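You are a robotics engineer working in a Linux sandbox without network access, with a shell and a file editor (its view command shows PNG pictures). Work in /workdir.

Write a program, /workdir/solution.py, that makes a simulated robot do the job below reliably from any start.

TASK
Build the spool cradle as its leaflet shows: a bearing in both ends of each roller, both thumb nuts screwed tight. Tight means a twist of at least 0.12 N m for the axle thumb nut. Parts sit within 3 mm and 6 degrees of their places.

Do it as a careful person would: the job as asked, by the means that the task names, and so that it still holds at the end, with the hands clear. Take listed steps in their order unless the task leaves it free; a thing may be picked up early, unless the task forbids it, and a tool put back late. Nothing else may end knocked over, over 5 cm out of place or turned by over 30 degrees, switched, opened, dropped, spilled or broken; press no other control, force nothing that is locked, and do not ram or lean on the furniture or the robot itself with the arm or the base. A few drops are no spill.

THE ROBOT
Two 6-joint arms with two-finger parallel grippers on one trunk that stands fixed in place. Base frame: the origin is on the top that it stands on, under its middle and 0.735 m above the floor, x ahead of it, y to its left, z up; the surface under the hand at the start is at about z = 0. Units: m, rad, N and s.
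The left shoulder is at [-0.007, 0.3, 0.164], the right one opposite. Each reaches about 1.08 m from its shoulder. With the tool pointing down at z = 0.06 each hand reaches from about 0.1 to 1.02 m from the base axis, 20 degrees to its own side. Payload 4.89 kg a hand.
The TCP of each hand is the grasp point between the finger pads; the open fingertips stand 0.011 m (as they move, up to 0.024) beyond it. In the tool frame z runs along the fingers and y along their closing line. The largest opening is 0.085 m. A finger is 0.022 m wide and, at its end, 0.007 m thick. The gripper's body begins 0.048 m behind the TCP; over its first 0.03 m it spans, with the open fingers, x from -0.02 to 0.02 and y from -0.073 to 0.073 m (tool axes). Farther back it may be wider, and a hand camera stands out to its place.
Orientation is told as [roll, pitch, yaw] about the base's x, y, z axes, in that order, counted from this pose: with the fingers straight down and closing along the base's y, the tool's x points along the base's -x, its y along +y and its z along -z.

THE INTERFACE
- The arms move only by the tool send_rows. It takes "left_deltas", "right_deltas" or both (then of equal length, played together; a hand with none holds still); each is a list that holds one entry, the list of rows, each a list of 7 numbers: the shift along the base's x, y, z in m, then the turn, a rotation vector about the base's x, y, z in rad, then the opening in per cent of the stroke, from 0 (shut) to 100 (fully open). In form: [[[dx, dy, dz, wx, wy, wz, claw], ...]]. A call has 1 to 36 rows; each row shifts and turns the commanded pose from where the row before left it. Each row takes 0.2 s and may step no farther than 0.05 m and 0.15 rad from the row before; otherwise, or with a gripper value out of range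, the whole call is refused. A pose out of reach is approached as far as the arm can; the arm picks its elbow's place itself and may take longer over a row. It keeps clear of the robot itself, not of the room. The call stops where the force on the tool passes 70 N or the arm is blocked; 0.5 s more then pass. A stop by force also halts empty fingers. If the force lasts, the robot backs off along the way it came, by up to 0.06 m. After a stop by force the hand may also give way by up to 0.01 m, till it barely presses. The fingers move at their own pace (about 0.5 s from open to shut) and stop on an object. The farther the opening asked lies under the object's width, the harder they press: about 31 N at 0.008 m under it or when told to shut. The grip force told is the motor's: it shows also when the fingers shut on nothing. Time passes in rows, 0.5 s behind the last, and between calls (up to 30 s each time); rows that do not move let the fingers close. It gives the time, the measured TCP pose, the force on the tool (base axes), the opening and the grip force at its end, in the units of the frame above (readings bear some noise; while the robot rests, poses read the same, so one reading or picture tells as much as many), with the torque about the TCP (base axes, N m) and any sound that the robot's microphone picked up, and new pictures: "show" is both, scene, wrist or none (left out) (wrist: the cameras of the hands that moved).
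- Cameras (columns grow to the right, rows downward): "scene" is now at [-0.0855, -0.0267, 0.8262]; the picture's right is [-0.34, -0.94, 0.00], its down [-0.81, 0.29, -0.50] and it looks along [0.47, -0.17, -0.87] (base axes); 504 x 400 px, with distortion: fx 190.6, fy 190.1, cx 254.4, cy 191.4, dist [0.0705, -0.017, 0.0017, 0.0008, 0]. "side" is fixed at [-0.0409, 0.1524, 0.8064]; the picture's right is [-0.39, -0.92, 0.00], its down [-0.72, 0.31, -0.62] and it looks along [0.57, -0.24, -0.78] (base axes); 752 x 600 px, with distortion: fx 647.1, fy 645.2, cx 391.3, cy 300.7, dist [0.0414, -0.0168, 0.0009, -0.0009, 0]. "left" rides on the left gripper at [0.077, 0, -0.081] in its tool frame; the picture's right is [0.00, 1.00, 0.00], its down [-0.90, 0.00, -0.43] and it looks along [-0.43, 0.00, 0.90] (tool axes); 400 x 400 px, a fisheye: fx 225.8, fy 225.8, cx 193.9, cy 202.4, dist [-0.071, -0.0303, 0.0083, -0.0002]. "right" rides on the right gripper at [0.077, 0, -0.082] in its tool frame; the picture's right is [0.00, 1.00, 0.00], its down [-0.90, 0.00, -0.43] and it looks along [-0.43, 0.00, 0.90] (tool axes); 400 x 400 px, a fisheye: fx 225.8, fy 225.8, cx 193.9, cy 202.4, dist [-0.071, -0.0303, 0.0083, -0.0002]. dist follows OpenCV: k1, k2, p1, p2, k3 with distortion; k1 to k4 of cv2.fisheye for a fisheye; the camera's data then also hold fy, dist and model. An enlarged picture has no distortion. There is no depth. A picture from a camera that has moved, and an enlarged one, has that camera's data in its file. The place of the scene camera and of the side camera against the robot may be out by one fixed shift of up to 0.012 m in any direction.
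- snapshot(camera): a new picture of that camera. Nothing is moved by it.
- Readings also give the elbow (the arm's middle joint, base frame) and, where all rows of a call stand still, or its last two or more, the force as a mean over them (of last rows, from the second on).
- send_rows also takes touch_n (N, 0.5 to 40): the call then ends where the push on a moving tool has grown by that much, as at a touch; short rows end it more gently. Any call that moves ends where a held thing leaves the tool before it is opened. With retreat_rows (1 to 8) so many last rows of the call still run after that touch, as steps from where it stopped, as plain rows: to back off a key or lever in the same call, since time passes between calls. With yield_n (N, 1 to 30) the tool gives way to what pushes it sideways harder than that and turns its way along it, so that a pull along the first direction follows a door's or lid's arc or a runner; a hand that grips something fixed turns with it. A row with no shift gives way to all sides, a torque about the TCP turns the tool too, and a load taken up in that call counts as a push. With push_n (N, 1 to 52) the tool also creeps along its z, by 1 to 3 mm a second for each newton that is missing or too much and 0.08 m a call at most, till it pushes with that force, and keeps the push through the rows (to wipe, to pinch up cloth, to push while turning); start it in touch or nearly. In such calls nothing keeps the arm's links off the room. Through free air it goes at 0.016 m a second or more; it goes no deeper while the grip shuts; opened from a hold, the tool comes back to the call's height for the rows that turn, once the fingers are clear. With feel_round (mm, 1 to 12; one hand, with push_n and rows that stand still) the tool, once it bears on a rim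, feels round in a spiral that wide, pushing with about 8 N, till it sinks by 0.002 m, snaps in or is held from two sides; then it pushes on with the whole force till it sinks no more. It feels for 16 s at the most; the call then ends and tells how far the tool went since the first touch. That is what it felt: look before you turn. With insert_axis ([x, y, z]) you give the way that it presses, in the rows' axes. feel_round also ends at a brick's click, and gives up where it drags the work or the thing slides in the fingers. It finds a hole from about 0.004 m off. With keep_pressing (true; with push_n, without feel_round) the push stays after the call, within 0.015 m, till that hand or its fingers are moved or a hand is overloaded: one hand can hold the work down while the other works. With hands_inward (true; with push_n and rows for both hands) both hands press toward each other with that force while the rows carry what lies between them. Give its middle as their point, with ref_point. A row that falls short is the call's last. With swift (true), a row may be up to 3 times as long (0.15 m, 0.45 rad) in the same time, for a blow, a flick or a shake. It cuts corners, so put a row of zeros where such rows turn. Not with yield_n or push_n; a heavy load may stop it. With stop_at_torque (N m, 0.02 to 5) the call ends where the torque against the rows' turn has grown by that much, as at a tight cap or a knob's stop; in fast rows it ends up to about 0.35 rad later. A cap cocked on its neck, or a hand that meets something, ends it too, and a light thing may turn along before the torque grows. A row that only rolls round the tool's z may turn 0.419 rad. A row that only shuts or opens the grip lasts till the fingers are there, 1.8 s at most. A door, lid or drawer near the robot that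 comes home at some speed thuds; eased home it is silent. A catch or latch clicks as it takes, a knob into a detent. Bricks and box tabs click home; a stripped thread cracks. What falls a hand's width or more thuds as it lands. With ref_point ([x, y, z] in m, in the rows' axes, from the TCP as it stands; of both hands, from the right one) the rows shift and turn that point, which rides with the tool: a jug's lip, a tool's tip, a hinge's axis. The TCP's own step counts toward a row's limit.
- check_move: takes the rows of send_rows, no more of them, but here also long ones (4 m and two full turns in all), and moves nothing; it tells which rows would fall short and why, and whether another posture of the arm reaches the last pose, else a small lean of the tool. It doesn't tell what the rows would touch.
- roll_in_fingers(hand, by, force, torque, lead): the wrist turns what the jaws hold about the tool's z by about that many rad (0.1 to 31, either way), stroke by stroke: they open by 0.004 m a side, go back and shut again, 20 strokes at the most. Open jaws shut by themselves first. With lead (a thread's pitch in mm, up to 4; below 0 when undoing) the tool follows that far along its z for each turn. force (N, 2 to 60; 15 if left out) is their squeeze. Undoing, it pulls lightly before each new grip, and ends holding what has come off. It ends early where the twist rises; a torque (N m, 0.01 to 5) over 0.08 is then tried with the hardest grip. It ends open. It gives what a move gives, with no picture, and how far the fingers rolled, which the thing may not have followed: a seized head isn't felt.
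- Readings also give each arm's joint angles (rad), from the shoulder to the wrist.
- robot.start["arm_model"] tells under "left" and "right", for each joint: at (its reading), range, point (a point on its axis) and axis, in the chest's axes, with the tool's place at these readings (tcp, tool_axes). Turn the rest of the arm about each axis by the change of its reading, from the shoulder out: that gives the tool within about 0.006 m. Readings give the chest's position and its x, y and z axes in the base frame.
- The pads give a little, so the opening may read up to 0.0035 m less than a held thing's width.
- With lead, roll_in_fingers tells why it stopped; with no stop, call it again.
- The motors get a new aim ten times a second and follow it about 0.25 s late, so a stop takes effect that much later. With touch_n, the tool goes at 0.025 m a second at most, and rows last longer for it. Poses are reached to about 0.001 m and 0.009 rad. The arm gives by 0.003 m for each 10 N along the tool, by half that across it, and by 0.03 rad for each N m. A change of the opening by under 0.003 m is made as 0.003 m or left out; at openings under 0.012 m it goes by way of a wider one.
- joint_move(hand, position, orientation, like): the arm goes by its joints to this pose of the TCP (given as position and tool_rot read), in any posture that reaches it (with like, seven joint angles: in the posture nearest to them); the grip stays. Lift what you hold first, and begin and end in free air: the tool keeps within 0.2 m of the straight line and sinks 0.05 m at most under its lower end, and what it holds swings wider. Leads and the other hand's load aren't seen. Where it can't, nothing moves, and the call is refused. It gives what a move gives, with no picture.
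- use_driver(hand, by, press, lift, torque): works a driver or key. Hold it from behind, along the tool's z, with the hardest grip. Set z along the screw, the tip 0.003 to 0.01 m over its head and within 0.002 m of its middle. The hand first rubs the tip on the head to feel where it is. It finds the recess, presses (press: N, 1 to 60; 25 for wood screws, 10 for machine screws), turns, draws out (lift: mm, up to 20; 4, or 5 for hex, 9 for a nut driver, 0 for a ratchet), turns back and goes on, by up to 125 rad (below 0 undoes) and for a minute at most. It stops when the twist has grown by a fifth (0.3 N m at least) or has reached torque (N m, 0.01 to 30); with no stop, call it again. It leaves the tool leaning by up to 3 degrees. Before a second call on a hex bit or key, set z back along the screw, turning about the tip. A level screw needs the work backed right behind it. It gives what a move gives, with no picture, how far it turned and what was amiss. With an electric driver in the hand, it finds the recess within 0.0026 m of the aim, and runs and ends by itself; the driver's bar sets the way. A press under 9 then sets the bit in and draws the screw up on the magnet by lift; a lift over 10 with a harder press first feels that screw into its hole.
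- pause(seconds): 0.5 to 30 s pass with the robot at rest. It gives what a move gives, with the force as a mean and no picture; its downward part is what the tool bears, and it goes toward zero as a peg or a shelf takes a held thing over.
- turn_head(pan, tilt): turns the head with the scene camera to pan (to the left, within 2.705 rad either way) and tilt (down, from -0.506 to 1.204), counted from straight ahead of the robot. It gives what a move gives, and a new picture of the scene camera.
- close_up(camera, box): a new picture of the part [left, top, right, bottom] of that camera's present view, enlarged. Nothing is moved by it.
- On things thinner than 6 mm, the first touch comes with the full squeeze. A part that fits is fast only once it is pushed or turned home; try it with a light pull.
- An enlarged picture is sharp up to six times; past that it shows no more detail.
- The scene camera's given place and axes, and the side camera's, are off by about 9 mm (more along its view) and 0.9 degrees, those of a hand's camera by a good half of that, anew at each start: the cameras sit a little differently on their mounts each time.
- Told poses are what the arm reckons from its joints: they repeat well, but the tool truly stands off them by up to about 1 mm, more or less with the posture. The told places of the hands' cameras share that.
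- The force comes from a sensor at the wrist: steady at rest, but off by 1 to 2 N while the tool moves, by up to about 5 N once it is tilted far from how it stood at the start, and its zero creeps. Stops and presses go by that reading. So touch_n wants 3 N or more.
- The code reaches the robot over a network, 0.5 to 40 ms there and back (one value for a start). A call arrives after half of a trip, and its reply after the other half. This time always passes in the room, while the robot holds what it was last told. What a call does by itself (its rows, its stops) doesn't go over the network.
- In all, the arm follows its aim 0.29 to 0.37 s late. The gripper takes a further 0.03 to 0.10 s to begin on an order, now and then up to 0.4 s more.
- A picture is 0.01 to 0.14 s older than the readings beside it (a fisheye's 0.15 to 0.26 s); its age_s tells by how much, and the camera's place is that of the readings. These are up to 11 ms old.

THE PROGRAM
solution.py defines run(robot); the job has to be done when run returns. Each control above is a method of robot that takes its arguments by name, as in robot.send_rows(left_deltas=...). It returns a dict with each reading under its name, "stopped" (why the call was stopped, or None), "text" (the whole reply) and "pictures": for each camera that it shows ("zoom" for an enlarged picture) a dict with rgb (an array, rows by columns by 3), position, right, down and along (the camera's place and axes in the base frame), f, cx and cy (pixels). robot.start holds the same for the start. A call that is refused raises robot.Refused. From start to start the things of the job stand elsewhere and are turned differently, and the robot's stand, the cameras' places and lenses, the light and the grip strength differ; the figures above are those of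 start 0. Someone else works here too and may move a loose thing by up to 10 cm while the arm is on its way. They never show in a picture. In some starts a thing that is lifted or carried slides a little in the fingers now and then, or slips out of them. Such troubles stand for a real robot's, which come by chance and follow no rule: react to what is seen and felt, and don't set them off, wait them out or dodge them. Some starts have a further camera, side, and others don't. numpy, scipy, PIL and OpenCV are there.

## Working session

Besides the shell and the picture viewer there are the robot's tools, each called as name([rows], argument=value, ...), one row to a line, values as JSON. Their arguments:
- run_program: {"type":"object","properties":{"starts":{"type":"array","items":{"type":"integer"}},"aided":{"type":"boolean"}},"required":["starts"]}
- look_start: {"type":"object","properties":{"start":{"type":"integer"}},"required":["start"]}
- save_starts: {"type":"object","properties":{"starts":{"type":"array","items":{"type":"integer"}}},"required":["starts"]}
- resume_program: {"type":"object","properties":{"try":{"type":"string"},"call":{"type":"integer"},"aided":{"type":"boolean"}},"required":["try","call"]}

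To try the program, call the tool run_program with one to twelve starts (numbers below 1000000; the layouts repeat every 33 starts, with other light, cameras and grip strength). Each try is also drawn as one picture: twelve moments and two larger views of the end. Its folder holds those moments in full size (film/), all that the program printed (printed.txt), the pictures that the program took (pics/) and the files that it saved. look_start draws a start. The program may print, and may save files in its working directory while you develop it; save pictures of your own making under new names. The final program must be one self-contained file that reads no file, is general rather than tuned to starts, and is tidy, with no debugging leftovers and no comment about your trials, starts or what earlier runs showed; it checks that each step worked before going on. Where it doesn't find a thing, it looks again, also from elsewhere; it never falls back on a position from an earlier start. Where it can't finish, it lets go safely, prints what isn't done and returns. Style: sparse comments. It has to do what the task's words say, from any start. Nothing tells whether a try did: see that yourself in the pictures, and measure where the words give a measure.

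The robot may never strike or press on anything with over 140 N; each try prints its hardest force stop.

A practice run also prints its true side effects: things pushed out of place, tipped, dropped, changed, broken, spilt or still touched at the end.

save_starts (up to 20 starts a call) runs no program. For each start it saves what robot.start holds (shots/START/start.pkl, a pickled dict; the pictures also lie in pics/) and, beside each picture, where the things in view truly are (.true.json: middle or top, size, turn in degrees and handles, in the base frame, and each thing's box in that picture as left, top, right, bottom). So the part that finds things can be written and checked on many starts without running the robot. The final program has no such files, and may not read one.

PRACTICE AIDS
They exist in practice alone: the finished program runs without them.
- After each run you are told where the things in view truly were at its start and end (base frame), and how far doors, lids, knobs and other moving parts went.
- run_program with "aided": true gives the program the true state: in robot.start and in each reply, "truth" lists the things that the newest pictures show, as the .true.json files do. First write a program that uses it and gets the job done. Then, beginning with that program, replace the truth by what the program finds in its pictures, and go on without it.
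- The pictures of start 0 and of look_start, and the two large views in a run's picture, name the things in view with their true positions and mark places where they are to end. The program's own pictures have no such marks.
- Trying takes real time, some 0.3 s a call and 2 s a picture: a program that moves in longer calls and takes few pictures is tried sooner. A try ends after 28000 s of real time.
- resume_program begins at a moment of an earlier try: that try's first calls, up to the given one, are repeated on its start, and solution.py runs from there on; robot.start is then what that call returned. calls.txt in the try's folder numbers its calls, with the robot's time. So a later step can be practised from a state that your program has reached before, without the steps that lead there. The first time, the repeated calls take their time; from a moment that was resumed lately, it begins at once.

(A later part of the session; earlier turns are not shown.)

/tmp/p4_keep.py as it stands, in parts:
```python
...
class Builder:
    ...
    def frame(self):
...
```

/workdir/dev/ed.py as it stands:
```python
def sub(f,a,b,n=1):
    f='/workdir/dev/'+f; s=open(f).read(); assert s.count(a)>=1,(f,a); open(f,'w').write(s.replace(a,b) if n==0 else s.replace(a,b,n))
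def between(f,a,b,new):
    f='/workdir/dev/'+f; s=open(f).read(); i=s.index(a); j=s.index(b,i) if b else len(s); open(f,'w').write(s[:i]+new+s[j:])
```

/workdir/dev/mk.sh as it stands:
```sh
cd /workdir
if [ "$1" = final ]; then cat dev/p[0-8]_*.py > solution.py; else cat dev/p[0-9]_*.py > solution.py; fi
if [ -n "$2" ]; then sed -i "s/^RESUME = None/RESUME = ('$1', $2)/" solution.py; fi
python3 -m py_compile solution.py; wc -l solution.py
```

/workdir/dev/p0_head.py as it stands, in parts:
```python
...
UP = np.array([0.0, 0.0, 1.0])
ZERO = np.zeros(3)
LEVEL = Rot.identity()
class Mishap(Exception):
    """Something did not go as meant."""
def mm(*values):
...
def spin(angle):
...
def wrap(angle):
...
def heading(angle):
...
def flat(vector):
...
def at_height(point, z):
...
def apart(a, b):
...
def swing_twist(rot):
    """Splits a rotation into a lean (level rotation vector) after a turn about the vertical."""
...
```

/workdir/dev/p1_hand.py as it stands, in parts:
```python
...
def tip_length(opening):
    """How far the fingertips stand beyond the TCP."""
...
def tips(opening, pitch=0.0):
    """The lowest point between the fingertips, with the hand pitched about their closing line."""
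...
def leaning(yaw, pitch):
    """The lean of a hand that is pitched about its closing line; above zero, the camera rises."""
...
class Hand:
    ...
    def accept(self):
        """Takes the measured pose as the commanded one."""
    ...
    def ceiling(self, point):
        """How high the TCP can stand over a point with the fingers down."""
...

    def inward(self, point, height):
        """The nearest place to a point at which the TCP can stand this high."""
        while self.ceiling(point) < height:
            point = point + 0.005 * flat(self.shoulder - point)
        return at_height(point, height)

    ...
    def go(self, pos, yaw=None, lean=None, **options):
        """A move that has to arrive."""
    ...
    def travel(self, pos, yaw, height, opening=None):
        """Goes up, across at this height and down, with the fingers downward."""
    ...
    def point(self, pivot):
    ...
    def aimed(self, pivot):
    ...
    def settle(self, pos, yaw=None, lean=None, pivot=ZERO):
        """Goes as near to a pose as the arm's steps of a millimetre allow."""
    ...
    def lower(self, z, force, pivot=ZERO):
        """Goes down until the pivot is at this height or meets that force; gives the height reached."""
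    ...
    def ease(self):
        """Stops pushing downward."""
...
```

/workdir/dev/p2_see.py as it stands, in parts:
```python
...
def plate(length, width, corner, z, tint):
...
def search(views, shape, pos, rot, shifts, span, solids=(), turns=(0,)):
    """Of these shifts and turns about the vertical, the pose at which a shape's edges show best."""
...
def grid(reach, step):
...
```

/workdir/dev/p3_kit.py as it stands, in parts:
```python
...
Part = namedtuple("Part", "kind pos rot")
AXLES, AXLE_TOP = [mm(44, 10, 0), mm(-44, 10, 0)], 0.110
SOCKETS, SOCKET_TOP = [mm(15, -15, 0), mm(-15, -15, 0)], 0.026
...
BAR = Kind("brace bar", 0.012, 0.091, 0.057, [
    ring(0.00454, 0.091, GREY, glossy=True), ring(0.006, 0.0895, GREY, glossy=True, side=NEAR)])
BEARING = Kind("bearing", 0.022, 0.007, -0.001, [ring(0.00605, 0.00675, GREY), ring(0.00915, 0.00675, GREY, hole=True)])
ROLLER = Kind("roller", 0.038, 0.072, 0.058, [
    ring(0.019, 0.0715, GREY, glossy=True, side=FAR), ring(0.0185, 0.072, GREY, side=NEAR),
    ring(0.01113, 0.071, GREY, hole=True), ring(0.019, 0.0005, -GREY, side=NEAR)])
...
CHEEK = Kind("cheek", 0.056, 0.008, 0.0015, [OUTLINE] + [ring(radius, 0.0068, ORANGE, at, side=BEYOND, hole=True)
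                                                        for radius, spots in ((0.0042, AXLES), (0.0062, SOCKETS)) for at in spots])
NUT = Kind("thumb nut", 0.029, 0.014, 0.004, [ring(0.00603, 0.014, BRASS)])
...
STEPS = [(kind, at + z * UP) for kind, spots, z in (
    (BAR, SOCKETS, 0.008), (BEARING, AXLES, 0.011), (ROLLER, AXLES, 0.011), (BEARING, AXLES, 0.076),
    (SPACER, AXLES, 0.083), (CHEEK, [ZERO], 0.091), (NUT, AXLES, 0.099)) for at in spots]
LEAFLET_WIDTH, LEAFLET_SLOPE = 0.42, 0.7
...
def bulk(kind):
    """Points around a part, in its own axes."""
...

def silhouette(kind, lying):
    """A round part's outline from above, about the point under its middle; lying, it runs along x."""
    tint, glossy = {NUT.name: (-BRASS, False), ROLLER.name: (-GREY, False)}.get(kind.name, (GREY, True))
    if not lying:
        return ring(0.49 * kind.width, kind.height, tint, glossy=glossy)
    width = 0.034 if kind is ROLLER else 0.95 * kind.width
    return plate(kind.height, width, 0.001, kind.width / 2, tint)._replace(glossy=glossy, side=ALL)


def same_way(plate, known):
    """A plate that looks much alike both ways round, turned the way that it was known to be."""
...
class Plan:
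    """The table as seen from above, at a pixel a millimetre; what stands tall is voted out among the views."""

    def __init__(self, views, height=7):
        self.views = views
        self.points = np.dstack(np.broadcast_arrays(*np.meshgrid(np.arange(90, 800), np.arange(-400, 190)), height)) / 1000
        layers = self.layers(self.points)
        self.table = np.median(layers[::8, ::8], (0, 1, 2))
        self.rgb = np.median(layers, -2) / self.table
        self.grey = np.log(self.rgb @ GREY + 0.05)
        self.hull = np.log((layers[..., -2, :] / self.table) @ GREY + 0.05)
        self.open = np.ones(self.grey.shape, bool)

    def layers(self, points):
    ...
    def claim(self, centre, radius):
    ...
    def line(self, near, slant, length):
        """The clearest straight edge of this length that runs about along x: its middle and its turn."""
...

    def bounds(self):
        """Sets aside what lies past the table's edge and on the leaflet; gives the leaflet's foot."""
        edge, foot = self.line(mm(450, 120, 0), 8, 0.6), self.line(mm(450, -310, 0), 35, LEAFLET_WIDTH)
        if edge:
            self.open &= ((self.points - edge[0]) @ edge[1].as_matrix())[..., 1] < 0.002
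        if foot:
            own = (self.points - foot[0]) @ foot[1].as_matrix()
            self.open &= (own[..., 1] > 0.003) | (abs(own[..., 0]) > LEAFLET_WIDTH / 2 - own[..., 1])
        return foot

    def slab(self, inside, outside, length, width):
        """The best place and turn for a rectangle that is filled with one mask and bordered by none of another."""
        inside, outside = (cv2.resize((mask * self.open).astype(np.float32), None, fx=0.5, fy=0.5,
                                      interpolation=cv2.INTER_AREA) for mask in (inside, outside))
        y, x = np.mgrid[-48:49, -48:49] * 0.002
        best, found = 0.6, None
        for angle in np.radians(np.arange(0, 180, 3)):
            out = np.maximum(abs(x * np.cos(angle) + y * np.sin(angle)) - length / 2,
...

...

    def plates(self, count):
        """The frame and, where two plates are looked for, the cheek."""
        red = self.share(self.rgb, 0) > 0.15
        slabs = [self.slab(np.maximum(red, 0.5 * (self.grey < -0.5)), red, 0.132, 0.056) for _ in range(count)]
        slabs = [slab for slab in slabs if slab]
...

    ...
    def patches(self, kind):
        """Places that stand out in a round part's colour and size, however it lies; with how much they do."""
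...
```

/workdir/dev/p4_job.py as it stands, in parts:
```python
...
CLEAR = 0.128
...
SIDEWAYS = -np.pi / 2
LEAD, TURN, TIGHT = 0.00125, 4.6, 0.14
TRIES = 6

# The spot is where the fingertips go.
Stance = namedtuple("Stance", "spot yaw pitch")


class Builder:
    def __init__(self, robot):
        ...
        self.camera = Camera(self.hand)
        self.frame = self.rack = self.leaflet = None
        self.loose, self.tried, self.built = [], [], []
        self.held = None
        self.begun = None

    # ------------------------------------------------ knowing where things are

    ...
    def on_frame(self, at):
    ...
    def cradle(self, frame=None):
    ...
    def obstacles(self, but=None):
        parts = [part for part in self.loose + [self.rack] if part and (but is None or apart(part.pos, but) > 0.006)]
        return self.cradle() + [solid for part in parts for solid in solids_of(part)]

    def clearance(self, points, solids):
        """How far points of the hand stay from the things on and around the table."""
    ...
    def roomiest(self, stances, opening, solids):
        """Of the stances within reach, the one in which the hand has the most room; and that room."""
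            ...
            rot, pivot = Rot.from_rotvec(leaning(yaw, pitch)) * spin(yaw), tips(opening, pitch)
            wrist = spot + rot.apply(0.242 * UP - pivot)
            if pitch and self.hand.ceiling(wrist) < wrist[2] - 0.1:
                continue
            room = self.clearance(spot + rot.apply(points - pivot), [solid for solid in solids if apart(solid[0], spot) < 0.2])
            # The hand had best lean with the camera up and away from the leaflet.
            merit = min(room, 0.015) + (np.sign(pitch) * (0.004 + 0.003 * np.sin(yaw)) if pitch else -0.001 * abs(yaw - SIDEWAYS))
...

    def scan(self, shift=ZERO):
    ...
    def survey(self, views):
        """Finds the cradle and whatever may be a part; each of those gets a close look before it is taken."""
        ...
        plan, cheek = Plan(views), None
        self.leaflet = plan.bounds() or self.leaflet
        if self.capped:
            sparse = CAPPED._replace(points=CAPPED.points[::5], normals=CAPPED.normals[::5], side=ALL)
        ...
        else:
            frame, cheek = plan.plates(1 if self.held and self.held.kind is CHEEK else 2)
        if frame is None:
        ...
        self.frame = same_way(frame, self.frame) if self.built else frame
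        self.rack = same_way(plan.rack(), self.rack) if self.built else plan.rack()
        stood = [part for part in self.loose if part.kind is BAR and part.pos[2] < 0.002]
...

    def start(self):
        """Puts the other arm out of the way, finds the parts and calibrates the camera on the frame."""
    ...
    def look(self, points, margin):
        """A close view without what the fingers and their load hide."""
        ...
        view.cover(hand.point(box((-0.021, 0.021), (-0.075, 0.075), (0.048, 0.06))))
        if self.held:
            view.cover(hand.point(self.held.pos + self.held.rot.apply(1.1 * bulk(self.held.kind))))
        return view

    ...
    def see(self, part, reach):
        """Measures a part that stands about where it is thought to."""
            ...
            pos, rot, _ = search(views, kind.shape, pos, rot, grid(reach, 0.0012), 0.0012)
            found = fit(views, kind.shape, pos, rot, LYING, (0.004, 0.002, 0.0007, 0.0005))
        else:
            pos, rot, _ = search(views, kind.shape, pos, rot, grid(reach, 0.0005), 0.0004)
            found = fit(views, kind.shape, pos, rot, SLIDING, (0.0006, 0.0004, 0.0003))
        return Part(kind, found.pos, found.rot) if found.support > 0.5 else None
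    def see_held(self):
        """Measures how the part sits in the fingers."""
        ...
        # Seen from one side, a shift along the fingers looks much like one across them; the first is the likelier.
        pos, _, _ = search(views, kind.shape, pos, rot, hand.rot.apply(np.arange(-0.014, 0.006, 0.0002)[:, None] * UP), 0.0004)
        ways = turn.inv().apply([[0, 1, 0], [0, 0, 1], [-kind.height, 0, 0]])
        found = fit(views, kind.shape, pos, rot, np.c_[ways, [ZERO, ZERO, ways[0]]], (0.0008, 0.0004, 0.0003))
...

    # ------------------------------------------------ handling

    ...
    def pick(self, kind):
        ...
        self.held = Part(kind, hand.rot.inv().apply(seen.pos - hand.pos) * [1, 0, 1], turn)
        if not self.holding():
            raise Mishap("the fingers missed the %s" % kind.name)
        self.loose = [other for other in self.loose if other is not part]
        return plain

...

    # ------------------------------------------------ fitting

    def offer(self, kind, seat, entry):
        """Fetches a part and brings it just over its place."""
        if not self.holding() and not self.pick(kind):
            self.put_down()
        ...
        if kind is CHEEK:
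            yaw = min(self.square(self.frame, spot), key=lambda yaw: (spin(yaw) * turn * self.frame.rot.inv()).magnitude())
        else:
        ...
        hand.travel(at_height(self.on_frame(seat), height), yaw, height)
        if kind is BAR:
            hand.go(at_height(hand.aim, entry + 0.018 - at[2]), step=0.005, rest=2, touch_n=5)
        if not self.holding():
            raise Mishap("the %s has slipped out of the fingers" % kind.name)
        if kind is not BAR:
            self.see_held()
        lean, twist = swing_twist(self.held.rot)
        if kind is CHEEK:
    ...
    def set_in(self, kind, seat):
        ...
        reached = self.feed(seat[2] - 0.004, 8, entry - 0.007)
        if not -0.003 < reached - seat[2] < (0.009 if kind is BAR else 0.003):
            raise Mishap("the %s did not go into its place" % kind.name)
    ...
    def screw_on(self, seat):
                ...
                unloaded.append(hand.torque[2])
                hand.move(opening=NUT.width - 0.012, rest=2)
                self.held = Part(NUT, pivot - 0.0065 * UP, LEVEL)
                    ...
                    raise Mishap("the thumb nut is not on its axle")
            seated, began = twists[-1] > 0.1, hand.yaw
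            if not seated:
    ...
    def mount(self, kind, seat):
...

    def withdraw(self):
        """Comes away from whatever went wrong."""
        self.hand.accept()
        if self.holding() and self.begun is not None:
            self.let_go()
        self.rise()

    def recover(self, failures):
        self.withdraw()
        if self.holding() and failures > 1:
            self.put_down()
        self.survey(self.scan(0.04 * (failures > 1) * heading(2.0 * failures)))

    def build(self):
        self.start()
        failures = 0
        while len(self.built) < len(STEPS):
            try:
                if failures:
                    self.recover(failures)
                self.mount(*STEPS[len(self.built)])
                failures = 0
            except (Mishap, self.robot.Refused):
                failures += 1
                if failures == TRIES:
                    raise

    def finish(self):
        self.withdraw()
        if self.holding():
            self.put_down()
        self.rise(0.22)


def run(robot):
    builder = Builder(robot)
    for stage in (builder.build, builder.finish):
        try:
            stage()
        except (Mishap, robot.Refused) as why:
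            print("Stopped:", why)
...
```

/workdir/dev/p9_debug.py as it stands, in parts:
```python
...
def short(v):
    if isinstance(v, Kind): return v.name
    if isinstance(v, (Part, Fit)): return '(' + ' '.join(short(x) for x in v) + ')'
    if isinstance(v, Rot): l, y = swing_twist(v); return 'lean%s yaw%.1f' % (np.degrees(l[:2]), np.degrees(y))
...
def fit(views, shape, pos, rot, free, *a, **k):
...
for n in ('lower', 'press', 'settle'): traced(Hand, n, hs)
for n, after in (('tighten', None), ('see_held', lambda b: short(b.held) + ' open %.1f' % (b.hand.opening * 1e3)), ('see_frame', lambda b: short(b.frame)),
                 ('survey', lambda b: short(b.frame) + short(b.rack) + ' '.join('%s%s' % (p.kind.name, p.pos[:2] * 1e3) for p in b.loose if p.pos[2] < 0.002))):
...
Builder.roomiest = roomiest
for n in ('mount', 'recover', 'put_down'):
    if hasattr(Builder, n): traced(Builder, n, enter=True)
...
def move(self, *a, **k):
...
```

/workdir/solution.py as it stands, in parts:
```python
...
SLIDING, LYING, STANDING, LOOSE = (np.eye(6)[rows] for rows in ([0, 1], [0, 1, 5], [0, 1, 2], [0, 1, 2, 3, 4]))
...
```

```bash
cd /workdir/dev && cat > /tmp/e.py <<'EOF'
import sys; sys.path.insert(0,'/workdir/dev')
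from ed import *
f='p1_hand.py'
sub(f,'''    def inward(self''','''    def manages(self, tcp, rot):
        """Whether a leaning hand can come down to a pose with its wrist well above the table."""
        wrist = tcp + rot.apply(0.242 * UP) - self.shoulder
        out = flat(wrist) / np.hypot(*wrist[:2])
        link = np.cross(rot.apply(UP), np.cross(UP, out))
        link *= 0.1 / np.linalg.norm(link)
        span, rise = np.sqrt(max(wrist[:2] @ wrist[:2] - 0.133 ** 2, 0)) + link @ out, wrist[2] + link[2]
        return self.shoulder[2] + rise > 0.16 and 0.2 < span and np.hypot(span, rise + 0.13) < 0.805

    def inward(self''')
f='p3_kit.py'
sub(f,'''    width = 0.034 if kind is ROLLER else 0.95 * kind.width
    return plate(kind.height, width, 0.001''','''    return plate(kind.height, waist(kind), 0.001''')
sub(f,'''def silhouette(''','''def waist(kind):
    return 0.033 if kind is ROLLER else kind.width


def silhouette(''')
sub(f,'''    def plates(self, count):
        """The frame and, where two plates are looked for, the cheek."""''','''    def plates(self):
        """The frame and the cheek, which shows holes where the frame has axles."""''')
sub(f,'for _ in range(count)]','for _ in range(2)]')
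sub(f,'''        self.open = np.ones(self.grey.shape, bool)
''','''        self.open = np.ones(self.grey.shape, bool)
''')
between(f,'''    def bounds(self):''','''    def slab(''','''    def bounds(self):
        """The table's edge and the leaflet's foot."""
        return self.line(mm(450, 120, 0), 8, 0.6), self.line(mm(450, -310, 0), 35, LEAFLET_WIDTH)

    def confine(self, edge, foot):
        """Sets aside what lies past the table's edge and on the leaflet."""
        if edge:
            self.open &= ((self.points - edge[0]) @ edge[1].as_matrix())[..., 1] < 0.002
        if foot:
            x, y, z = np.moveaxis((self.points - foot[0]) @ foot[1].as_matrix(), -1, 0)
            self.open &= (y > np.minimum(z - 0.004, 0.02)) | (abs(x) > LEAFLET_WIDTH / 2 - y + z)

''')
f='p4_job.py'
sub(f,'TRIES = 6','SCOOP = 0.8\nTRIES = 8')
sub(f,'''Stance = namedtuple("Stance", "spot yaw pitch")
''','''Stance = namedtuple("Stance", "spot yaw pitch")
# A part out of place: the spot is under its middle, and one that lies has an axis.
Stray = namedtuple("Stray", "kind spot axis")
''')
sub(f,'self.frame = self.rack = self.leaflet = None','self.frame = self.rack = self.edge = self.leaflet = None')
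sub(f,'''        self.held = None
        self.begun = None

''','''        self.held = self.grip = self.begun = None

''')
sub(f,'apart(part.pos, but) > 0.006)]','apart(part.pos, but) > 0.012)]')
sub(f,'''            wrist = spot + rot.apply(0.242 * UP - pivot)
            if pitch and self.hand.ceiling(wrist) < wrist[2] - 0.1:
                continue
            room = self.clearance(spot + rot.apply(points - pivot), [solid for solid in solids if apart(solid[0], spot) < 0.2])
''','''            tcp = spot - rot.apply(pivot)
            if pitch and not self.hand.manages(tcp, rot):
                continue
            room = self.clearance(tcp + rot.apply(points), [solid for solid in solids if apart(solid[0], spot) < 0.1 + solid[2] * 1.5])
''')
sub(f,'''        self.leaflet = plan.bounds() or self.leaflet
''','''        edge, foot = plan.bounds()
        self.edge, self.leaflet = edge or self.edge, foot or self.leaflet
        plan.confine(self.edge, self.leaflet)
''')
between(f,'''            frame, cheek = plan.plates(1 if''','''        self.rack = same_way''','''            frame, cheek = plan.plates()
        self.frame = same_way(frame, self.frame) if self.built else frame
        if self.frame is None:
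            raise Mishap("the frame is not to be seen")
''')
sub(f,'''            found = fit(views, kind.shape, pos, rot, LYING, (0.004, 0.002, 0.0007, 0.0005))
''','''            found = fit(views, kind.shape, pos, rot, LYING, (0.004, 0.002, 0.0007, 0.0005))
            if found.support < 0.6:
                found = fit(views, kind.shape, *found[:2], np.eye(6), (0.006, 0.004, 0.002, 0.001, 0.0005))
''')
between(f,'''        pos, _, _ = search(views, kind.shape, pos, rot, hand.rot''','''        ways = turn.inv()''','''        slides = np.arange(-max(0.014, 0.3 * kind.height), 0.01, 0.0002)
        pos = search(views, kind.shape, pos, rot, hand.rot.apply(slides[:, None] * UP), 0.0004).pos
        if kind is BAR:
            self.held = Part(kind, hand.rot.inv().apply(pos - hand.pos), turn)
            return
''')
between(f,'''    # ------------------------------------------------ handling''','''    # ------------------------------------------------ fitting''','''    def inspect(self, part):
        """Hovers over a part that may be there; gives it as seen, if it is."""
        hover = CLEAR + tip_length(part.kind.width)
        self.hand.travel(at_height(part.pos, hover), self.stance_for(part)[0].yaw, hover, opening=part.kind.width + 0.012)
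        return self.see(part, 0.006)

    def muster(self, kind, seat):
        """Tells whether all parts of a kind that are yet to be fitted stand where they can be taken."""
        doubtful = [part for part in self.loose if part.kind is kind]
        seen = list(filter(None, map(self.inspect, doubtful)))
        due = sum(other is kind for other, _ in STEPS[len(self.built):])
        if len(seen) < due:
            # One may have dropped onto its own place.
            at = at_height(seat, AXLE_TOP - 0.002) if kind in (BEARING, NUT) else seat
            seen = [*filter(None, [self.inspect(Part(kind, self.on_frame(at), self.frame.rot))]), *seen]
        self.loose = seen + [part for part in self.loose if part.kind is not kind]
        return len(seen) >= due

    def stray(self, kind, views):
        """Looks for a round part that has fallen over or onto something."""
        solids, places = self.obstacles(), []
        summit = max([0] + [top for _, radius, top in self.cradle() if radius > 0.0145])
        for height in [0.007, 0.02] + [summit + kind.height] * bool(summit > 0.05 > kind.height):
            plan = Plan(views, height)
            plan.confine(self.edge, self.leaflet)
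            plan.open &= (plan.points[..., 0] > 0.115) & (plan.points[..., 1] > -0.35)
            for centre, radius, top in solids:
                if top > max(height - 0.008, 0.009) and (height < 0.05 or top > summit):
                    plan.claim(centre, radius + 0.002)
            for part in self.loose:
                for hole in AXLES + SOCKETS if part.kind is CHEEK else [ZERO]:
                    plan.claim(part.pos + part.rot.apply(hole), 0.009)
            places += plan.patches(kind)
        best, found, looked = 0.7, None, []
        for contrast, place in sorted(places, key=lambda place: -place[0]):
            if contrast < 0.15 or any(np.linalg.norm(place - other) < 0.02 for other in looked):
                continue
            looked.append(place)
            floor = max([0] + [top for centre, radius, top in solids if apart(centre, place) < radius and top < place[2] + 0.002])
            stray, match = self.see_stray(kind, at_height(place, floor))
            merit = match + 0.4 * (contrast - 0.3) - 0.05 * sum(apart(stray.spot, spot) < 0.01 for spot in self.tried)
            if merit > best:
                best, found = merit, stray
        return found

    def see_stray(self, kind, spot):
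        """Looks at a spot from straight above; gives the stray that matches best, and how well."""
        height = CLEAR + 0.025
        self.hand.travel(at_height(spot, height) + 0.077 * heading(np.pi / 2), np.pi / 2, height, opening=0.06)
        size, reach, step = max(kind.width, kind.height), 0.004 + 0.4 * kind.width, 0.06 * kind.width
        views = [self.look([spot, spot + kind.width * UP], size / 2 + reach + 0.005)]
        upright, lying = (search(views, [silhouette(kind, lies)], spot, LEVEL, grid(reach, step), 1.3 * step, (), turns)
                          for lies, turns in ((False, [0]), (True, np.arange(0, np.pi, 3 * step / size))))
        if kind is not BAR and upright.support > min(lying.support, 0.85):
            return Stray(kind, upright.pos, None), upright.support
        return Stray(kind, lying.pos, swing_twist(lying.rot)[1]), lying.support

    # ------------------------------------------------ handling

    def holding(self):
        return self.held is not None and self.hand.opening > 0.7 * self.grip

    def grasp(self, part, width):
        hand = self.hand
        hand.move(opening=0, rest=2)
        if not -0.003 < hand.opening - width < 0.0045:
            hand.move(opening=width + 0.008, rest=2)
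            raise Mishap("the fingers missed the %s" % part.kind.name)
        at = hand.rot.inv().apply(part.pos - hand.pos)
        self.held, self.grip = Part(part.kind, at * [1, width != part.kind.width, 1], hand.rot.inv() * part.rot), width

    def let_go(self):
        self.hand.ease()
        self.hand.move(opening=self.grip + 0.008, rest=2)
        self.held = None

    def underside(self):
        """Points around the fingertips and their load, in the hand's axes."""
        load = [self.held.pos + self.held.rot.apply(bulk(self.held.kind))] if self.held else []
        return np.vstack([tips(self.hand.opening, 1), tips(self.hand.opening, -1), *load])

    def rise(self, clear=CLEAR):
        """Lifts the fingers and their load to this height."""
        hand = self.hand
        height = clear - hand.aim_rot.apply(self.underside())[:, 2].min()
        hand.go(at_height(hand.aim, max(hand.aim[2], min(height, hand.ceiling(hand.aim)))), step=0.02)

    def square(self, rot, point, spare=-0.1):
        """The yaws at which the fingers close along the y axis of something that is turned so."""
        low, high = self.hand.yaws(point)[[0, -1]] + [spare, -spare]
        return [yaw for yaw in swing_twist(rot)[1] + np.pi * np.arange(-2, 3) if low < yaw < high]

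    def stance_for(self, part):
        """How to take a part, and whether it can be fitted from that hold."""
        kind, pos, rot = part
        spot, solids = at_height(pos, max(pos[2] + kind.hold, 0.0015)), self.obstacles(but=pos)
        yaws = fitting = self.hand.yaws(pos)
        shifts = [0]
        if kind is CHEEK:
            yaws, shifts = self.square(rot, pos), [0, 0.025, -0.025, 0.048, -0.048]
            turn, ends = swing_twist(self.frame.rot * rot.inv())[1], self.square(self.frame.rot, self.frame.pos)
            fitting = [yaw for yaw in yaws if any(abs(wrap(yaw + turn - end)) < 1 for end in ends)]
        plain, room = self.roomiest([(spot, yaw, 0) for yaw in fitting], kind.width + 0.012, solids)
        if room < 0.001:
            stances = [(spot + rot.apply([shift, 0, 0]), yaw, pitch) for pitch in (0, 0.35, 0.6, -0.35) for shift in shifts for yaw in yaws]
            awkward, more = self.roomiest(stances, kind.width + 0.012, solids)
            if more > room + 0.002:
                return awkward, False
        return plain, True

    def reach(self, stance, width):
        """Lowers the open fingers into a stance until they touch; gives by how much they fall short."""
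        hand, (spot, yaw, pitch) = self.hand, stance
        pivot = tips(width, pitch)
        hand.go(at_height(spot, CLEAR), yaw, ZERO, opening=width + 0.012, pivot=pivot, rest=1 * (not pitch))
        if pitch:
            hand.go(None, lean=leaning(yaw, pitch), pivot=pivot, rest=1)
        return hand.lower(spot[2], 5, pivot) - spot[2]

    def pick(self, kind):
        """Takes a part; tells whether it can be fitted from that hold."""
        parts = [part for part in self.loose if part.kind is kind]
        for part in sorted(parts, key=lambda part: sum(apart(part.pos, spot) < 0.01 for spot in self.tried)):
            self.tried.append(part.pos)
            seen = self.inspect(part)
            if seen:
                break
        else:
            raise Mishap("no %s is to be seen" % kind.name)
        stance, plain = self.stance_for(seen)
        if self.reach(stance, kind.width) > 0.002:
            raise Mishap("the fingers met something beside the %s" % kind.name)
        near = self.see(seen, 0.004)
        if near is None:
            raise Mishap("the %s is not between the fingers" % kind.name)
        self.hand.settle(stance.spot + flat(near.pos - seen.pos), pivot=tips(kind.width, stance.pitch))
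        self.grasp(near, kind.width)
        self.loose = [other for other in self.loose if other is not part]
        return plain

    def retrieve(self, stray):
        """Takes a stray by touch; one that lies is best scooped up with the hand leaning along it."""
        hand, (kind, spot, axis), solids = self.hand, stray, self.obstacles()
        if axis is None:
            tip = spot + max(kind.hold, 0.0015) * UP
            holds = [(kind.width, [(tip, yaw, pitch) for yaw in hand.yaws(spot) for pitch in pitches])
                     for pitches in ([0], [0.35, 0.6, -0.35, -0.6])]
        else:
            tip = spot + max(kind.width / 2 - 0.009, 0.0015) * UP
            shares = {BAR.name: (0.1, 0.25, 0.4, -0.1, -0.25), ROLLER.name: (0.17, 0, -0.1)}.get(kind.name, [0])
            holds = [(waist(kind), [(tip + share * kind.height * heading(yaw), yaw, pitch) for share in shares
                                    for yaw in self.square(spin(axis), spot, 0.5 * pitch)]) for pitch in (SCOOP, 0, 0.4)]
            holds += [(kind.height, [(tip, yaw, 0) for yaw in self.square(spin(axis + np.pi / 2), spot)])] * (kind is not BAR)
        choices = [(width, *self.roomiest(stances, width + 0.012, solids)) for width, stances in holds]
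        width, stance, room = max(choices, key=lambda choice: min(choice[2], 0.001))
        self.tried.append(spot)
        if room < -0.006:
            raise Mishap("there is no room to take the fallen %s" % kind.name)
        if self.reach(stance, width) > 0.0005:
            hand.go(hand.pos + 0.001 * UP)
        if axis is None:
            self.grasp(Part(kind, spot, LEVEL), width)
        else:
            rot = spin(axis if width == kind.height else stance.yaw) * Rot.from_rotvec([0, np.pi / 2, 0])
            self.grasp(Part(kind, spot + kind.width / 2 * UP - rot.apply(kind.height / 2 * UP), rot), width)

    def put_down(self):
        """Stands the held part where the table is freest or, if the hold does not allow it, lays it ready to be scooped up."""
        hand, (kind, at, turn), solids = self.hand, self.held, self.obstacles()
        spot = max((mm(x, y, 0) for x in range(220, 561, 20) for y in range(-160, 21, 20)), key=lambda spot: min(
            0.09, *(apart(spot, centre) - radius - 0.4 * top for centre, radius, top in solids)) - 0.03 * apart(spot, hand.pos))
        middle, axis = at + turn.apply(kind.height / 2 * UP), turn.apply(UP)
        stands = axis[2] > np.cos(SCOOP + 0.1)
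        pitch = -np.arctan2(axis[0], axis[2])
        pitch = (max(pitch, -0.5 if kind.height < 0.02 else -1) if stands else -np.arctan(axis[0] and -axis[2] / axis[0]) * (abs(axis[0]) > 0.5))
        tilt = Rot.from_rotvec([0, pitch * (abs(pitch) > 0.1), 0])
        down = at_height(spot, -tilt.apply(self.underside() - middle)[:, 2].min())
        tip = tilt.apply(tips(self.grip, pitch) - middle)
        yaws = [SIDEWAYS] if kind is CHEEK else hand.yaws(spot)[2:-2]
        stances = [(down + spin(yaw).apply(tip), yaw, pitch) if stands else (spot, yaw, SCOOP) for yaw in yaws]
        yaw = (self.roomiest(stances, self.grip + 0.008, solids)[0] or Stance(spot, SIDEWAYS, pitch)).yaw
        if not stands:
            yaw = SIDEWAYS + wrap(2 * (yaw - np.arctan2(axis[1], axis[0]) - SIDEWAYS)) / 2
        self.rise()
        height = CLEAR + max(kind.height / 2, 0.015)
        hand.go(at_height(hand.aimed(middle), height), lean=ZERO, pivot=middle)
        hand.go(at_height(spot, height), yaw, pivot=middle)
        hand.go(None, lean=spin(yaw).apply(tilt.as_rotvec()), pivot=middle, rest=2)
        if hand.lower(down[2] - 0.006, 4, middle) > down[2] + 0.025:
            raise Mishap("the %s met something on its way down" % kind.name)
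        self.let_go()
        if stands:
            self.loose.insert(0, Part(kind, spot, spin(swing_twist(hand.rot * turn)[1])))
        self.rise()

''')
sub(f,'self.square(self.frame, spot)','self.square(self.frame.rot, spot)')
sub(f,'''        if kind is BAR:
            hand.go(at_height(hand.aim, entry + 0.018 - at[2]), step=0.005, rest=2, touch_n=5)
        if not self.holding():
            raise Mishap("the %s has slipped out of the fingers" % kind.name)
        if kind is not BAR:
            self.see_held()
''','''        if not self.holding():
            raise Mishap("the %s has slipped out of the fingers" % kind.name)
        self.see_held()
''')
sub(f,'(0.009 if kind is BAR else 0.003)','(0.005 if kind is BAR else 0.003)')
between(f,'''                hand.move(opening=NUT.width - 0.012, rest=2)''','''            seated, began =''','''                begun, self.begun = self.begun, None
                self.grasp(Part(NUT, hand.point(pivot) - 0.0065 * UP, LEVEL), NUT.width)
                self.begun = begun
''')
between(f,'    def withdraw(self):','    def finish(self):','''    def withdraw(self):
        """Comes away from whatever went wrong."""
        self.hand.accept()
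        if not self.holding():
            self.held = None
        elif self.begun is not None:
            self.let_go()
        self.rise()

    def recover(self, kind, seat, failures):
        """Gets ready for another try at a step: finds things again and picks up what has fallen."""
        self.withdraw()
        if self.held and failures == 1:
            return
        for _ in range(3):
            if self.held:
                self.put_down()
            views = self.survey(self.scan(0.04 * (failures > 2) * heading(2.0 * failures)))
            if self.begun is not None or (self.muster(kind, seat) and failures < 3) or kind is CHEEK:
                return
            stray = self.stray(kind, views)
            if stray is None:
                return
            self.retrieve(stray)
        self.put_down()

    def build(self):
        self.start()
        for step in STEPS:
            for failures in range(TRIES):
                try:
                    if failures:
                        self.recover(*step, failures)
                    self.mount(*step)
                    break
                except (Mishap, self.robot.Refused):
                    if failures == TRIES - 1:
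                        raise

''')
sub(f,'''        if self.holding():
            self.put_down()
        self.rise(0.22)''','''        if self.held:
            self.put_down()
        self.rise(0.22)''')
sub(f,'if not self.holding() and not self.pick(kind):','if not self.held and not self.pick(kind):')
f='p3_kit.py'
sub(f,'def __init__(self, views, height=7):','def __init__(self, views, height=0.007):')
sub(f,'np.arange(-400, 190)), height)) / 1000','np.arange(-400, 190)), 1000 * height)) / 1000')
f='p9_debug.py'
sub(f,"(('tighten', None), (","(('tighten', None), ('muster', None), ('see_stray', None), ('stray', None), ('grasp', lambda b: 'open %.1f' % (b.hand.opening * 1e3)), (")
sub(f,"('mount', 'recover', 'put_down')","('mount', 'recover', 'put_down', 'retrieve')")
sub(f,"isinstance(v, (Part, Fit))","isinstance(v, (Part, Fit, Stray))")
EOF
python3 /tmp/e.py; sh mk.sh; grep -n "pitch = (max" -B4 -A3 p4_job.py
```

```text
1400 solution.py
364-            0.09, *(apart(spot, centre) - radius - 0.4 * top for centre, radius, top in solids)) - 0.03 * apart(spot, hand.pos))
365-        middle, axis = at + turn.apply(kind.height / 2 * UP), turn.apply(UP)
366-        stands = axis[2] > np.cos(SCOOP + 0.1)
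367-        pitch = -np.arctan2(axis[0], axis[2])
368:        pitch = (max(pitch, -0.5 if kind.height < 0.02 else -1) if stands else -np.arctan(axis[0] and -axis[2] / axis[0]) * (abs(axis[0]) > 0.5))
369-        tilt = Rot.from_rotvec([0, pitch * (abs(pitch) > 0.1), 0])
370-        down = at_height(spot, -tilt.apply(self.underside() - middle)[:, 2].min())
371-        tip = tilt.apply(tips(self.grip, pitch) - middle)
```

```bash
cd /workdir; wc -l dev/p*.py; cat dev/mk.sh; cat dev/p0_head.py dev/p1_hand.py
```

```text
   54 dev/p0_head.py
  204 dev/p1_hand.py
  214 dev/p2_see.py
  230 dev/p3_kit.py
  583 dev/p4_job.py
  115 dev/p9_debug.py
   11 dev/pl.py
    8 dev/pr.py
 1419 total
cd /workdir
if [ "$1" = final ]; then cat dev/p[0-8]_*.py > solution.py; else cat dev/p[0-9]_*.py > solution.py; fi
if [ -n "$2" ]; then sed -i "s/^RESUME = None/RESUME = ('$1', $2)/" solution.py; fi
python3 -m py_compile solution.py; wc -l solution.py
"""Builds the spool cradle with the left hand, guided by its camera and by touch."""
from collections import namedtuple
from itertools import product

import cv2
import numpy as np
from scipy.ndimage import gaussian_filter1d
from scipy.optimize import least_squares
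from scipy.spatial.transform import Rotation as Rot

UP = np.array([0.0, 0.0, 1.0])
ZERO = np.zeros(3)
LEVEL = Rot.identity()


class Mishap(Exception):
    """Something did not go as meant."""


def mm(*values):
    return np.array(values, float) / 1000


def spin(angle):
    return Rot.from_rotvec(angle * UP)


def wrap(angle):
    return (angle + np.pi) % (2 * np.pi) - np.pi


def heading(angle):
    return np.stack([np.cos(angle), np.sin(angle), np.zeros_like(angle, float)], -1)


def flat(vector):
    return np.array([vector[0], vector[1], 0.0])


def at_height(point, z):
    return np.array([point[0], point[1], z])


def apart(a, b):
    return float(np.hypot(a[0] - b[0], a[1] - b[1]))


def swing_twist(rot):
    """Splits a rotation into a lean (level rotation vector) after a turn about the vertical."""
    q = rot.as_quat()
    yaw = wrap(2 * np.arctan2(q[2], q[3]))
    return (rot * spin(-yaw)).as_rotvec(), yaw


# ---------------------------------------------------------------- the hand

STROKE = 0.085
STIFFNESS = 2200
PUSH = 54


def tip_length(opening):
    """How far the fingertips stand beyond the TCP."""
    return float(np.interp(opening, [0.0, 0.022, 0.029, 0.038, 0.056, 0.07, 0.085],
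                           [0.0237, 0.0237, 0.0233, 0.0223, 0.019, 0.0155, 0.0107]))


def tips(opening, pitch=0.0):
    """The lowest point between the fingertips, with the hand pitched about their closing line."""
    return np.array([0.01 * np.sign(pitch), 0, -tip_length(opening)])


def leaning(yaw, pitch):
    """The lean of a hand that is pitched about its closing line; above zero, the camera rises."""
    return pitch * heading(yaw + np.pi / 2)


def skin(opening):
    """Points on the hand's outside, in its own axes."""
    half, tip = 500 * opening, -1000 * tip_length(opening)
    boxes = [(-11, 11, half, half + 8, tip, tip + 12), (-11, 11, half, half + 14, tip + 12, tip + 36),
             (-20, 20, half, half + 28, tip + 36, 30), (-20, 20, half, 65 + half / 5, 30, 80),
             (-20, 20, 0, half, 48, 80), (-38, 38, 0, 38, 80, 140), (-95, -38, 0, 16, 68, 100),
             (28, 52, 0, 20, 63, 100), (-50, 50, 0, 50, 140, 260)]
    points = []
    for box in boxes:
        step = 5 if box[4] < 70 else 15
        ticks = [np.linspace(low, high, int((high - low) / step) + 2) for low, high in np.reshape(box, (3, 2))]
        block = np.stack(np.meshgrid(*ticks, indexing="ij"), -1)
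        points += [face.reshape(-1, 3) for face in (block[0], block[-1], block[:, -1], block[:, :, 0])]
    points = np.vstack(points) / 1000
    return np.vstack([points, points * [1, -1, 1]])


class Hand:
    """One arm. Its own axes are the base's at yaw 0: z up the fingers, the camera towards -x."""

    def __init__(self, robot, side):
        self.robot, self.side = robot, side
        self.shoulder = np.add(robot.start["chest position"], robot.start["arm_model"][side]["point"][0])
        self.read(robot.start)
        self.claw = min(self.opening, STROKE)
        self.accept()

    def read(self, reply):
        side = self.side
        self.reply = reply
        self.pos = np.array(reply[side + "_position"], float)
        self.rot = Rot.from_euler("xyz", reply[side + "_tool_rot"])
        self.force = np.array(reply[side + "_ft_force"], float)
        self.torque = np.array(reply[side + "_wrist_torque"], float)
        self.opening = reply[side + "_opening"]
        self.squeeze = reply[side + "_gripper_force"]
        self.joints = reply[side + "_joint angles"]
        self.stopped = reply["stopped"]

    def accept(self):
        """Takes the measured pose as the commanded one."""
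        self.aim, self.aim_rot = self.pos.copy(), self.rot

    @property
    def yaw(self):
        """The commanded yaw, counted on the branch that the wrist is wound to."""
        wound = self.joints[6] - self.joints[0] if self.side == "left" else self.joints[0] - self.joints[6]
        return wound + wrap(swing_twist(self.aim_rot)[1] - wound)

    def ceiling(self, point):
        """How high the TCP can stand over a point with the fingers down."""
        span = np.sqrt(apart(point, self.shoulder) ** 2 - 0.133 ** 2) - 0.1
        return self.shoulder[2] - 0.242 + np.sqrt(max(0.81 ** 2 - span ** 2, 0))

    def manages(self, tcp, rot):
        """Whether a leaning hand can come down to a pose with its wrist well above the table."""
        wrist = tcp + rot.apply(0.242 * UP) - self.shoulder
        out = flat(wrist) / np.hypot(*wrist[:2])
        link = np.cross(rot.apply(UP), np.cross(UP, out))
        link *= 0.1 / np.linalg.norm(link)
        span, rise = np.sqrt(max(wrist[:2] @ wrist[:2] - 0.133 ** 2, 0)) + link @ out, wrist[2] + link[2]
        return self.shoulder[2] + rise > 0.16 and 0.2 < span and np.hypot(span, rise + 0.13) < 0.805

    def inward(self, point, height):
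        """The nearest place to a point at which the TCP can stand this high."""
        while self.ceiling(point) < height:
            point = point + 0.005 * flat(self.shoulder - point)
        return at_height(point, height)

    def yaws(self, point, every=np.pi / 12):
        """Yaws that the wrist can be wound to over a point."""
        middle = np.arctan2(*(point - self.shoulder)[1::-1]) + np.arcsin(0.133 / apart(point, self.shoulder))
        return np.arange(middle - 2.85, middle + 2.85, every)

    def move(self, pos=None, yaw=None, lean=None, opening=None, step=0.04, rest=0, pivot=ZERO, **options):
        """Goes straight to a pose; pos is that of the pivot (hand axes), else of the TCP."""
        pos0, yaw0, lean0 = self.aimed(pivot), self.yaw, swing_twist(self.aim_rot)[0]
        shift = ZERO if pos is None else pos - pos0
        turn = 0.0 if yaw is None else yaw - yaw0
        tilt = ZERO if lean is None else lean - lean0
        if opening is not None:
            self.claw = float(np.clip(opening, 0.0, STROKE))
        count = int(max(1, np.ceil(np.linalg.norm(shift) / step),
                        np.ceil((abs(turn) + np.linalg.norm(tilt)) / 0.13)))
        shares = [k / count for k in range(1, count + 1)] + [1.0] * rest
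        for first in range(0, len(shares), 36):
            began, rows = self.aim, []
            for share in shares[first:first + 36]:
                rot = Rot.from_rotvec(lean0 + share * tilt) * spin(yaw0 + share * turn)
                # The robot rounds its rows; rounding here keeps the commanded pose known.
                d = np.round(pos0 + share * shift - rot.apply(pivot) - self.aim, 4)
                w = np.round((rot * self.aim_rot.inv()).as_rotvec(), 3)
                self.aim, self.aim_rot = self.aim + d, Rot.from_rotvec(w) * self.aim_rot
                rows.append([*map(float, d), *map(float, w), 100 * self.claw / STROKE])
            self.read(self.robot.send_rows(**{self.side + "_deltas": [rows]}, **options))
            if self.stopped:
                way = self.aim - began
                if way.any():
                    self.aim = self.aim + way * (way @ (self.pos - self.aim)) / (way @ way)
                if "touch_n" not in options or np.linalg.norm(self.pos - self.aim) > 0.0015:
                    self.accept()
                return False
        return True

    def go(self, pos, yaw=None, lean=None, **options):
        """A move that has to arrive."""
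        if not self.move(pos, yaw, lean, **options) or np.linalg.norm(self.pos - self.aim) > 0.004:
            self.accept()
            raise Mishap("the hand did not get through (%s)" % (self.stopped or "out of reach"))

    def travel(self, pos, yaw, height, opening=None):
        """Goes up, across at this height and down, with the fingers downward."""
        height = max(height, min(pos[2], self.ceiling(pos)))
        if self.aim[2] < height - 0.001 and (apart(pos, self.aim) > 0.01 or abs(yaw - self.yaw) > 0.1):
            self.go(at_height(self.aim, max(self.aim[2], min(height, self.ceiling(self.aim)))))
            if self.aim[2] < height - 0.001:
                self.go(self.inward(self.aim, height))
        over, pos = self.inward(pos, height), at_height(pos, min(pos[2], self.ceiling(pos)))
        self.go(over, yaw, ZERO, opening=opening, rest=2 * (np.linalg.norm(pos - over) < 0.001))
        if np.linalg.norm(pos - over) >= 0.001:
            if apart(pos, over) > 0.001:
                self.go(at_height(pos, self.ceiling(pos)))
            self.go(pos, rest=2)

    def point(self, pivot):
        return self.pos + self.rot.apply(pivot)

    def aimed(self, pivot):
        return self.aim + self.aim_rot.apply(pivot)

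    def settle(self, pos, yaw=None, lean=None, pivot=ZERO):
        """Goes as near to a pose as the arm's steps of a millimetre allow."""
        self.go(pos, yaw, lean, pivot=pivot, rest=2)
        for _ in range(3):
            miss = self.point(pivot) - pos
            wide = abs(miss) > [0.00055, 0.00055, 0.001]
            if not wide.any():
                break
            self.aim = self.aim + 0.7 * miss * wide
            self.go(pos, pivot=pivot, rest=2)

    def lower(self, z, force, pivot=ZERO):
        """Goes down until the pivot is at this height or meets that force; gives the height reached."""
        self.move(self.aim + (z - self.point(pivot)[2]) * UP, step=0.0045, rest=2, touch_n=force)
        return self.point(pivot)[2]

    def press(self, spot, pivot, home=True):
        """Pushes the pivot down to a spot, or home where something seats there; gives the height reached."""
        free, height, stalls = self.force[2], np.inf, 0
        for _ in range(15):
            here, borne = self.point(pivot), self.force[2] - free
            left, sank, height = here[2] - spot[2], height - here[2], here[2]
            seated = left < 0.002 and sank < 0.0008
            stalls = stalls + 1 if sank < 0.002 else 0
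            if left < -0.003 or (seated if home else left < 0.003) or stalls > 4 or (stalls and borne > PUSH - 4):
                break
            way = min(max(left, 0) + 0.004 * home, 0.03)
            self.move(at_height(spot, self.aimed(pivot)[2] - way), step=0.004, rest=2, pivot=pivot,
                      touch_n=float(np.clip(PUSH - borne, 4, 35)))
        height = self.point(pivot)[2]
        self.unload(free)
        return height

    def bear(self, force):
        """Pushes down on what is held, aiming inward since the arm bends outward under a push."""
        way = UP + 0.15 * flat(self.pos - self.shoulder) / apart(self.pos, self.shoulder)
        self.move(self.aim - force / STIFFNESS * way, step=0.004, rest=2)

    def ease(self):
        """Stops pushing downward."""
        self.move(at_height(self.aim, max(self.aim[2], self.pos[2] + 0.0003)))

    def unload(self, free):
        """Eases off until the hand no longer pushes."""
        for _ in range(4):
            self.move(self.aim + (max(self.force[2] - free, 0) / STIFFNESS + 0.003) * UP, step=0.008, rest=2)
            if self.force[2] - free < 3:
                break
        self.accept()
```

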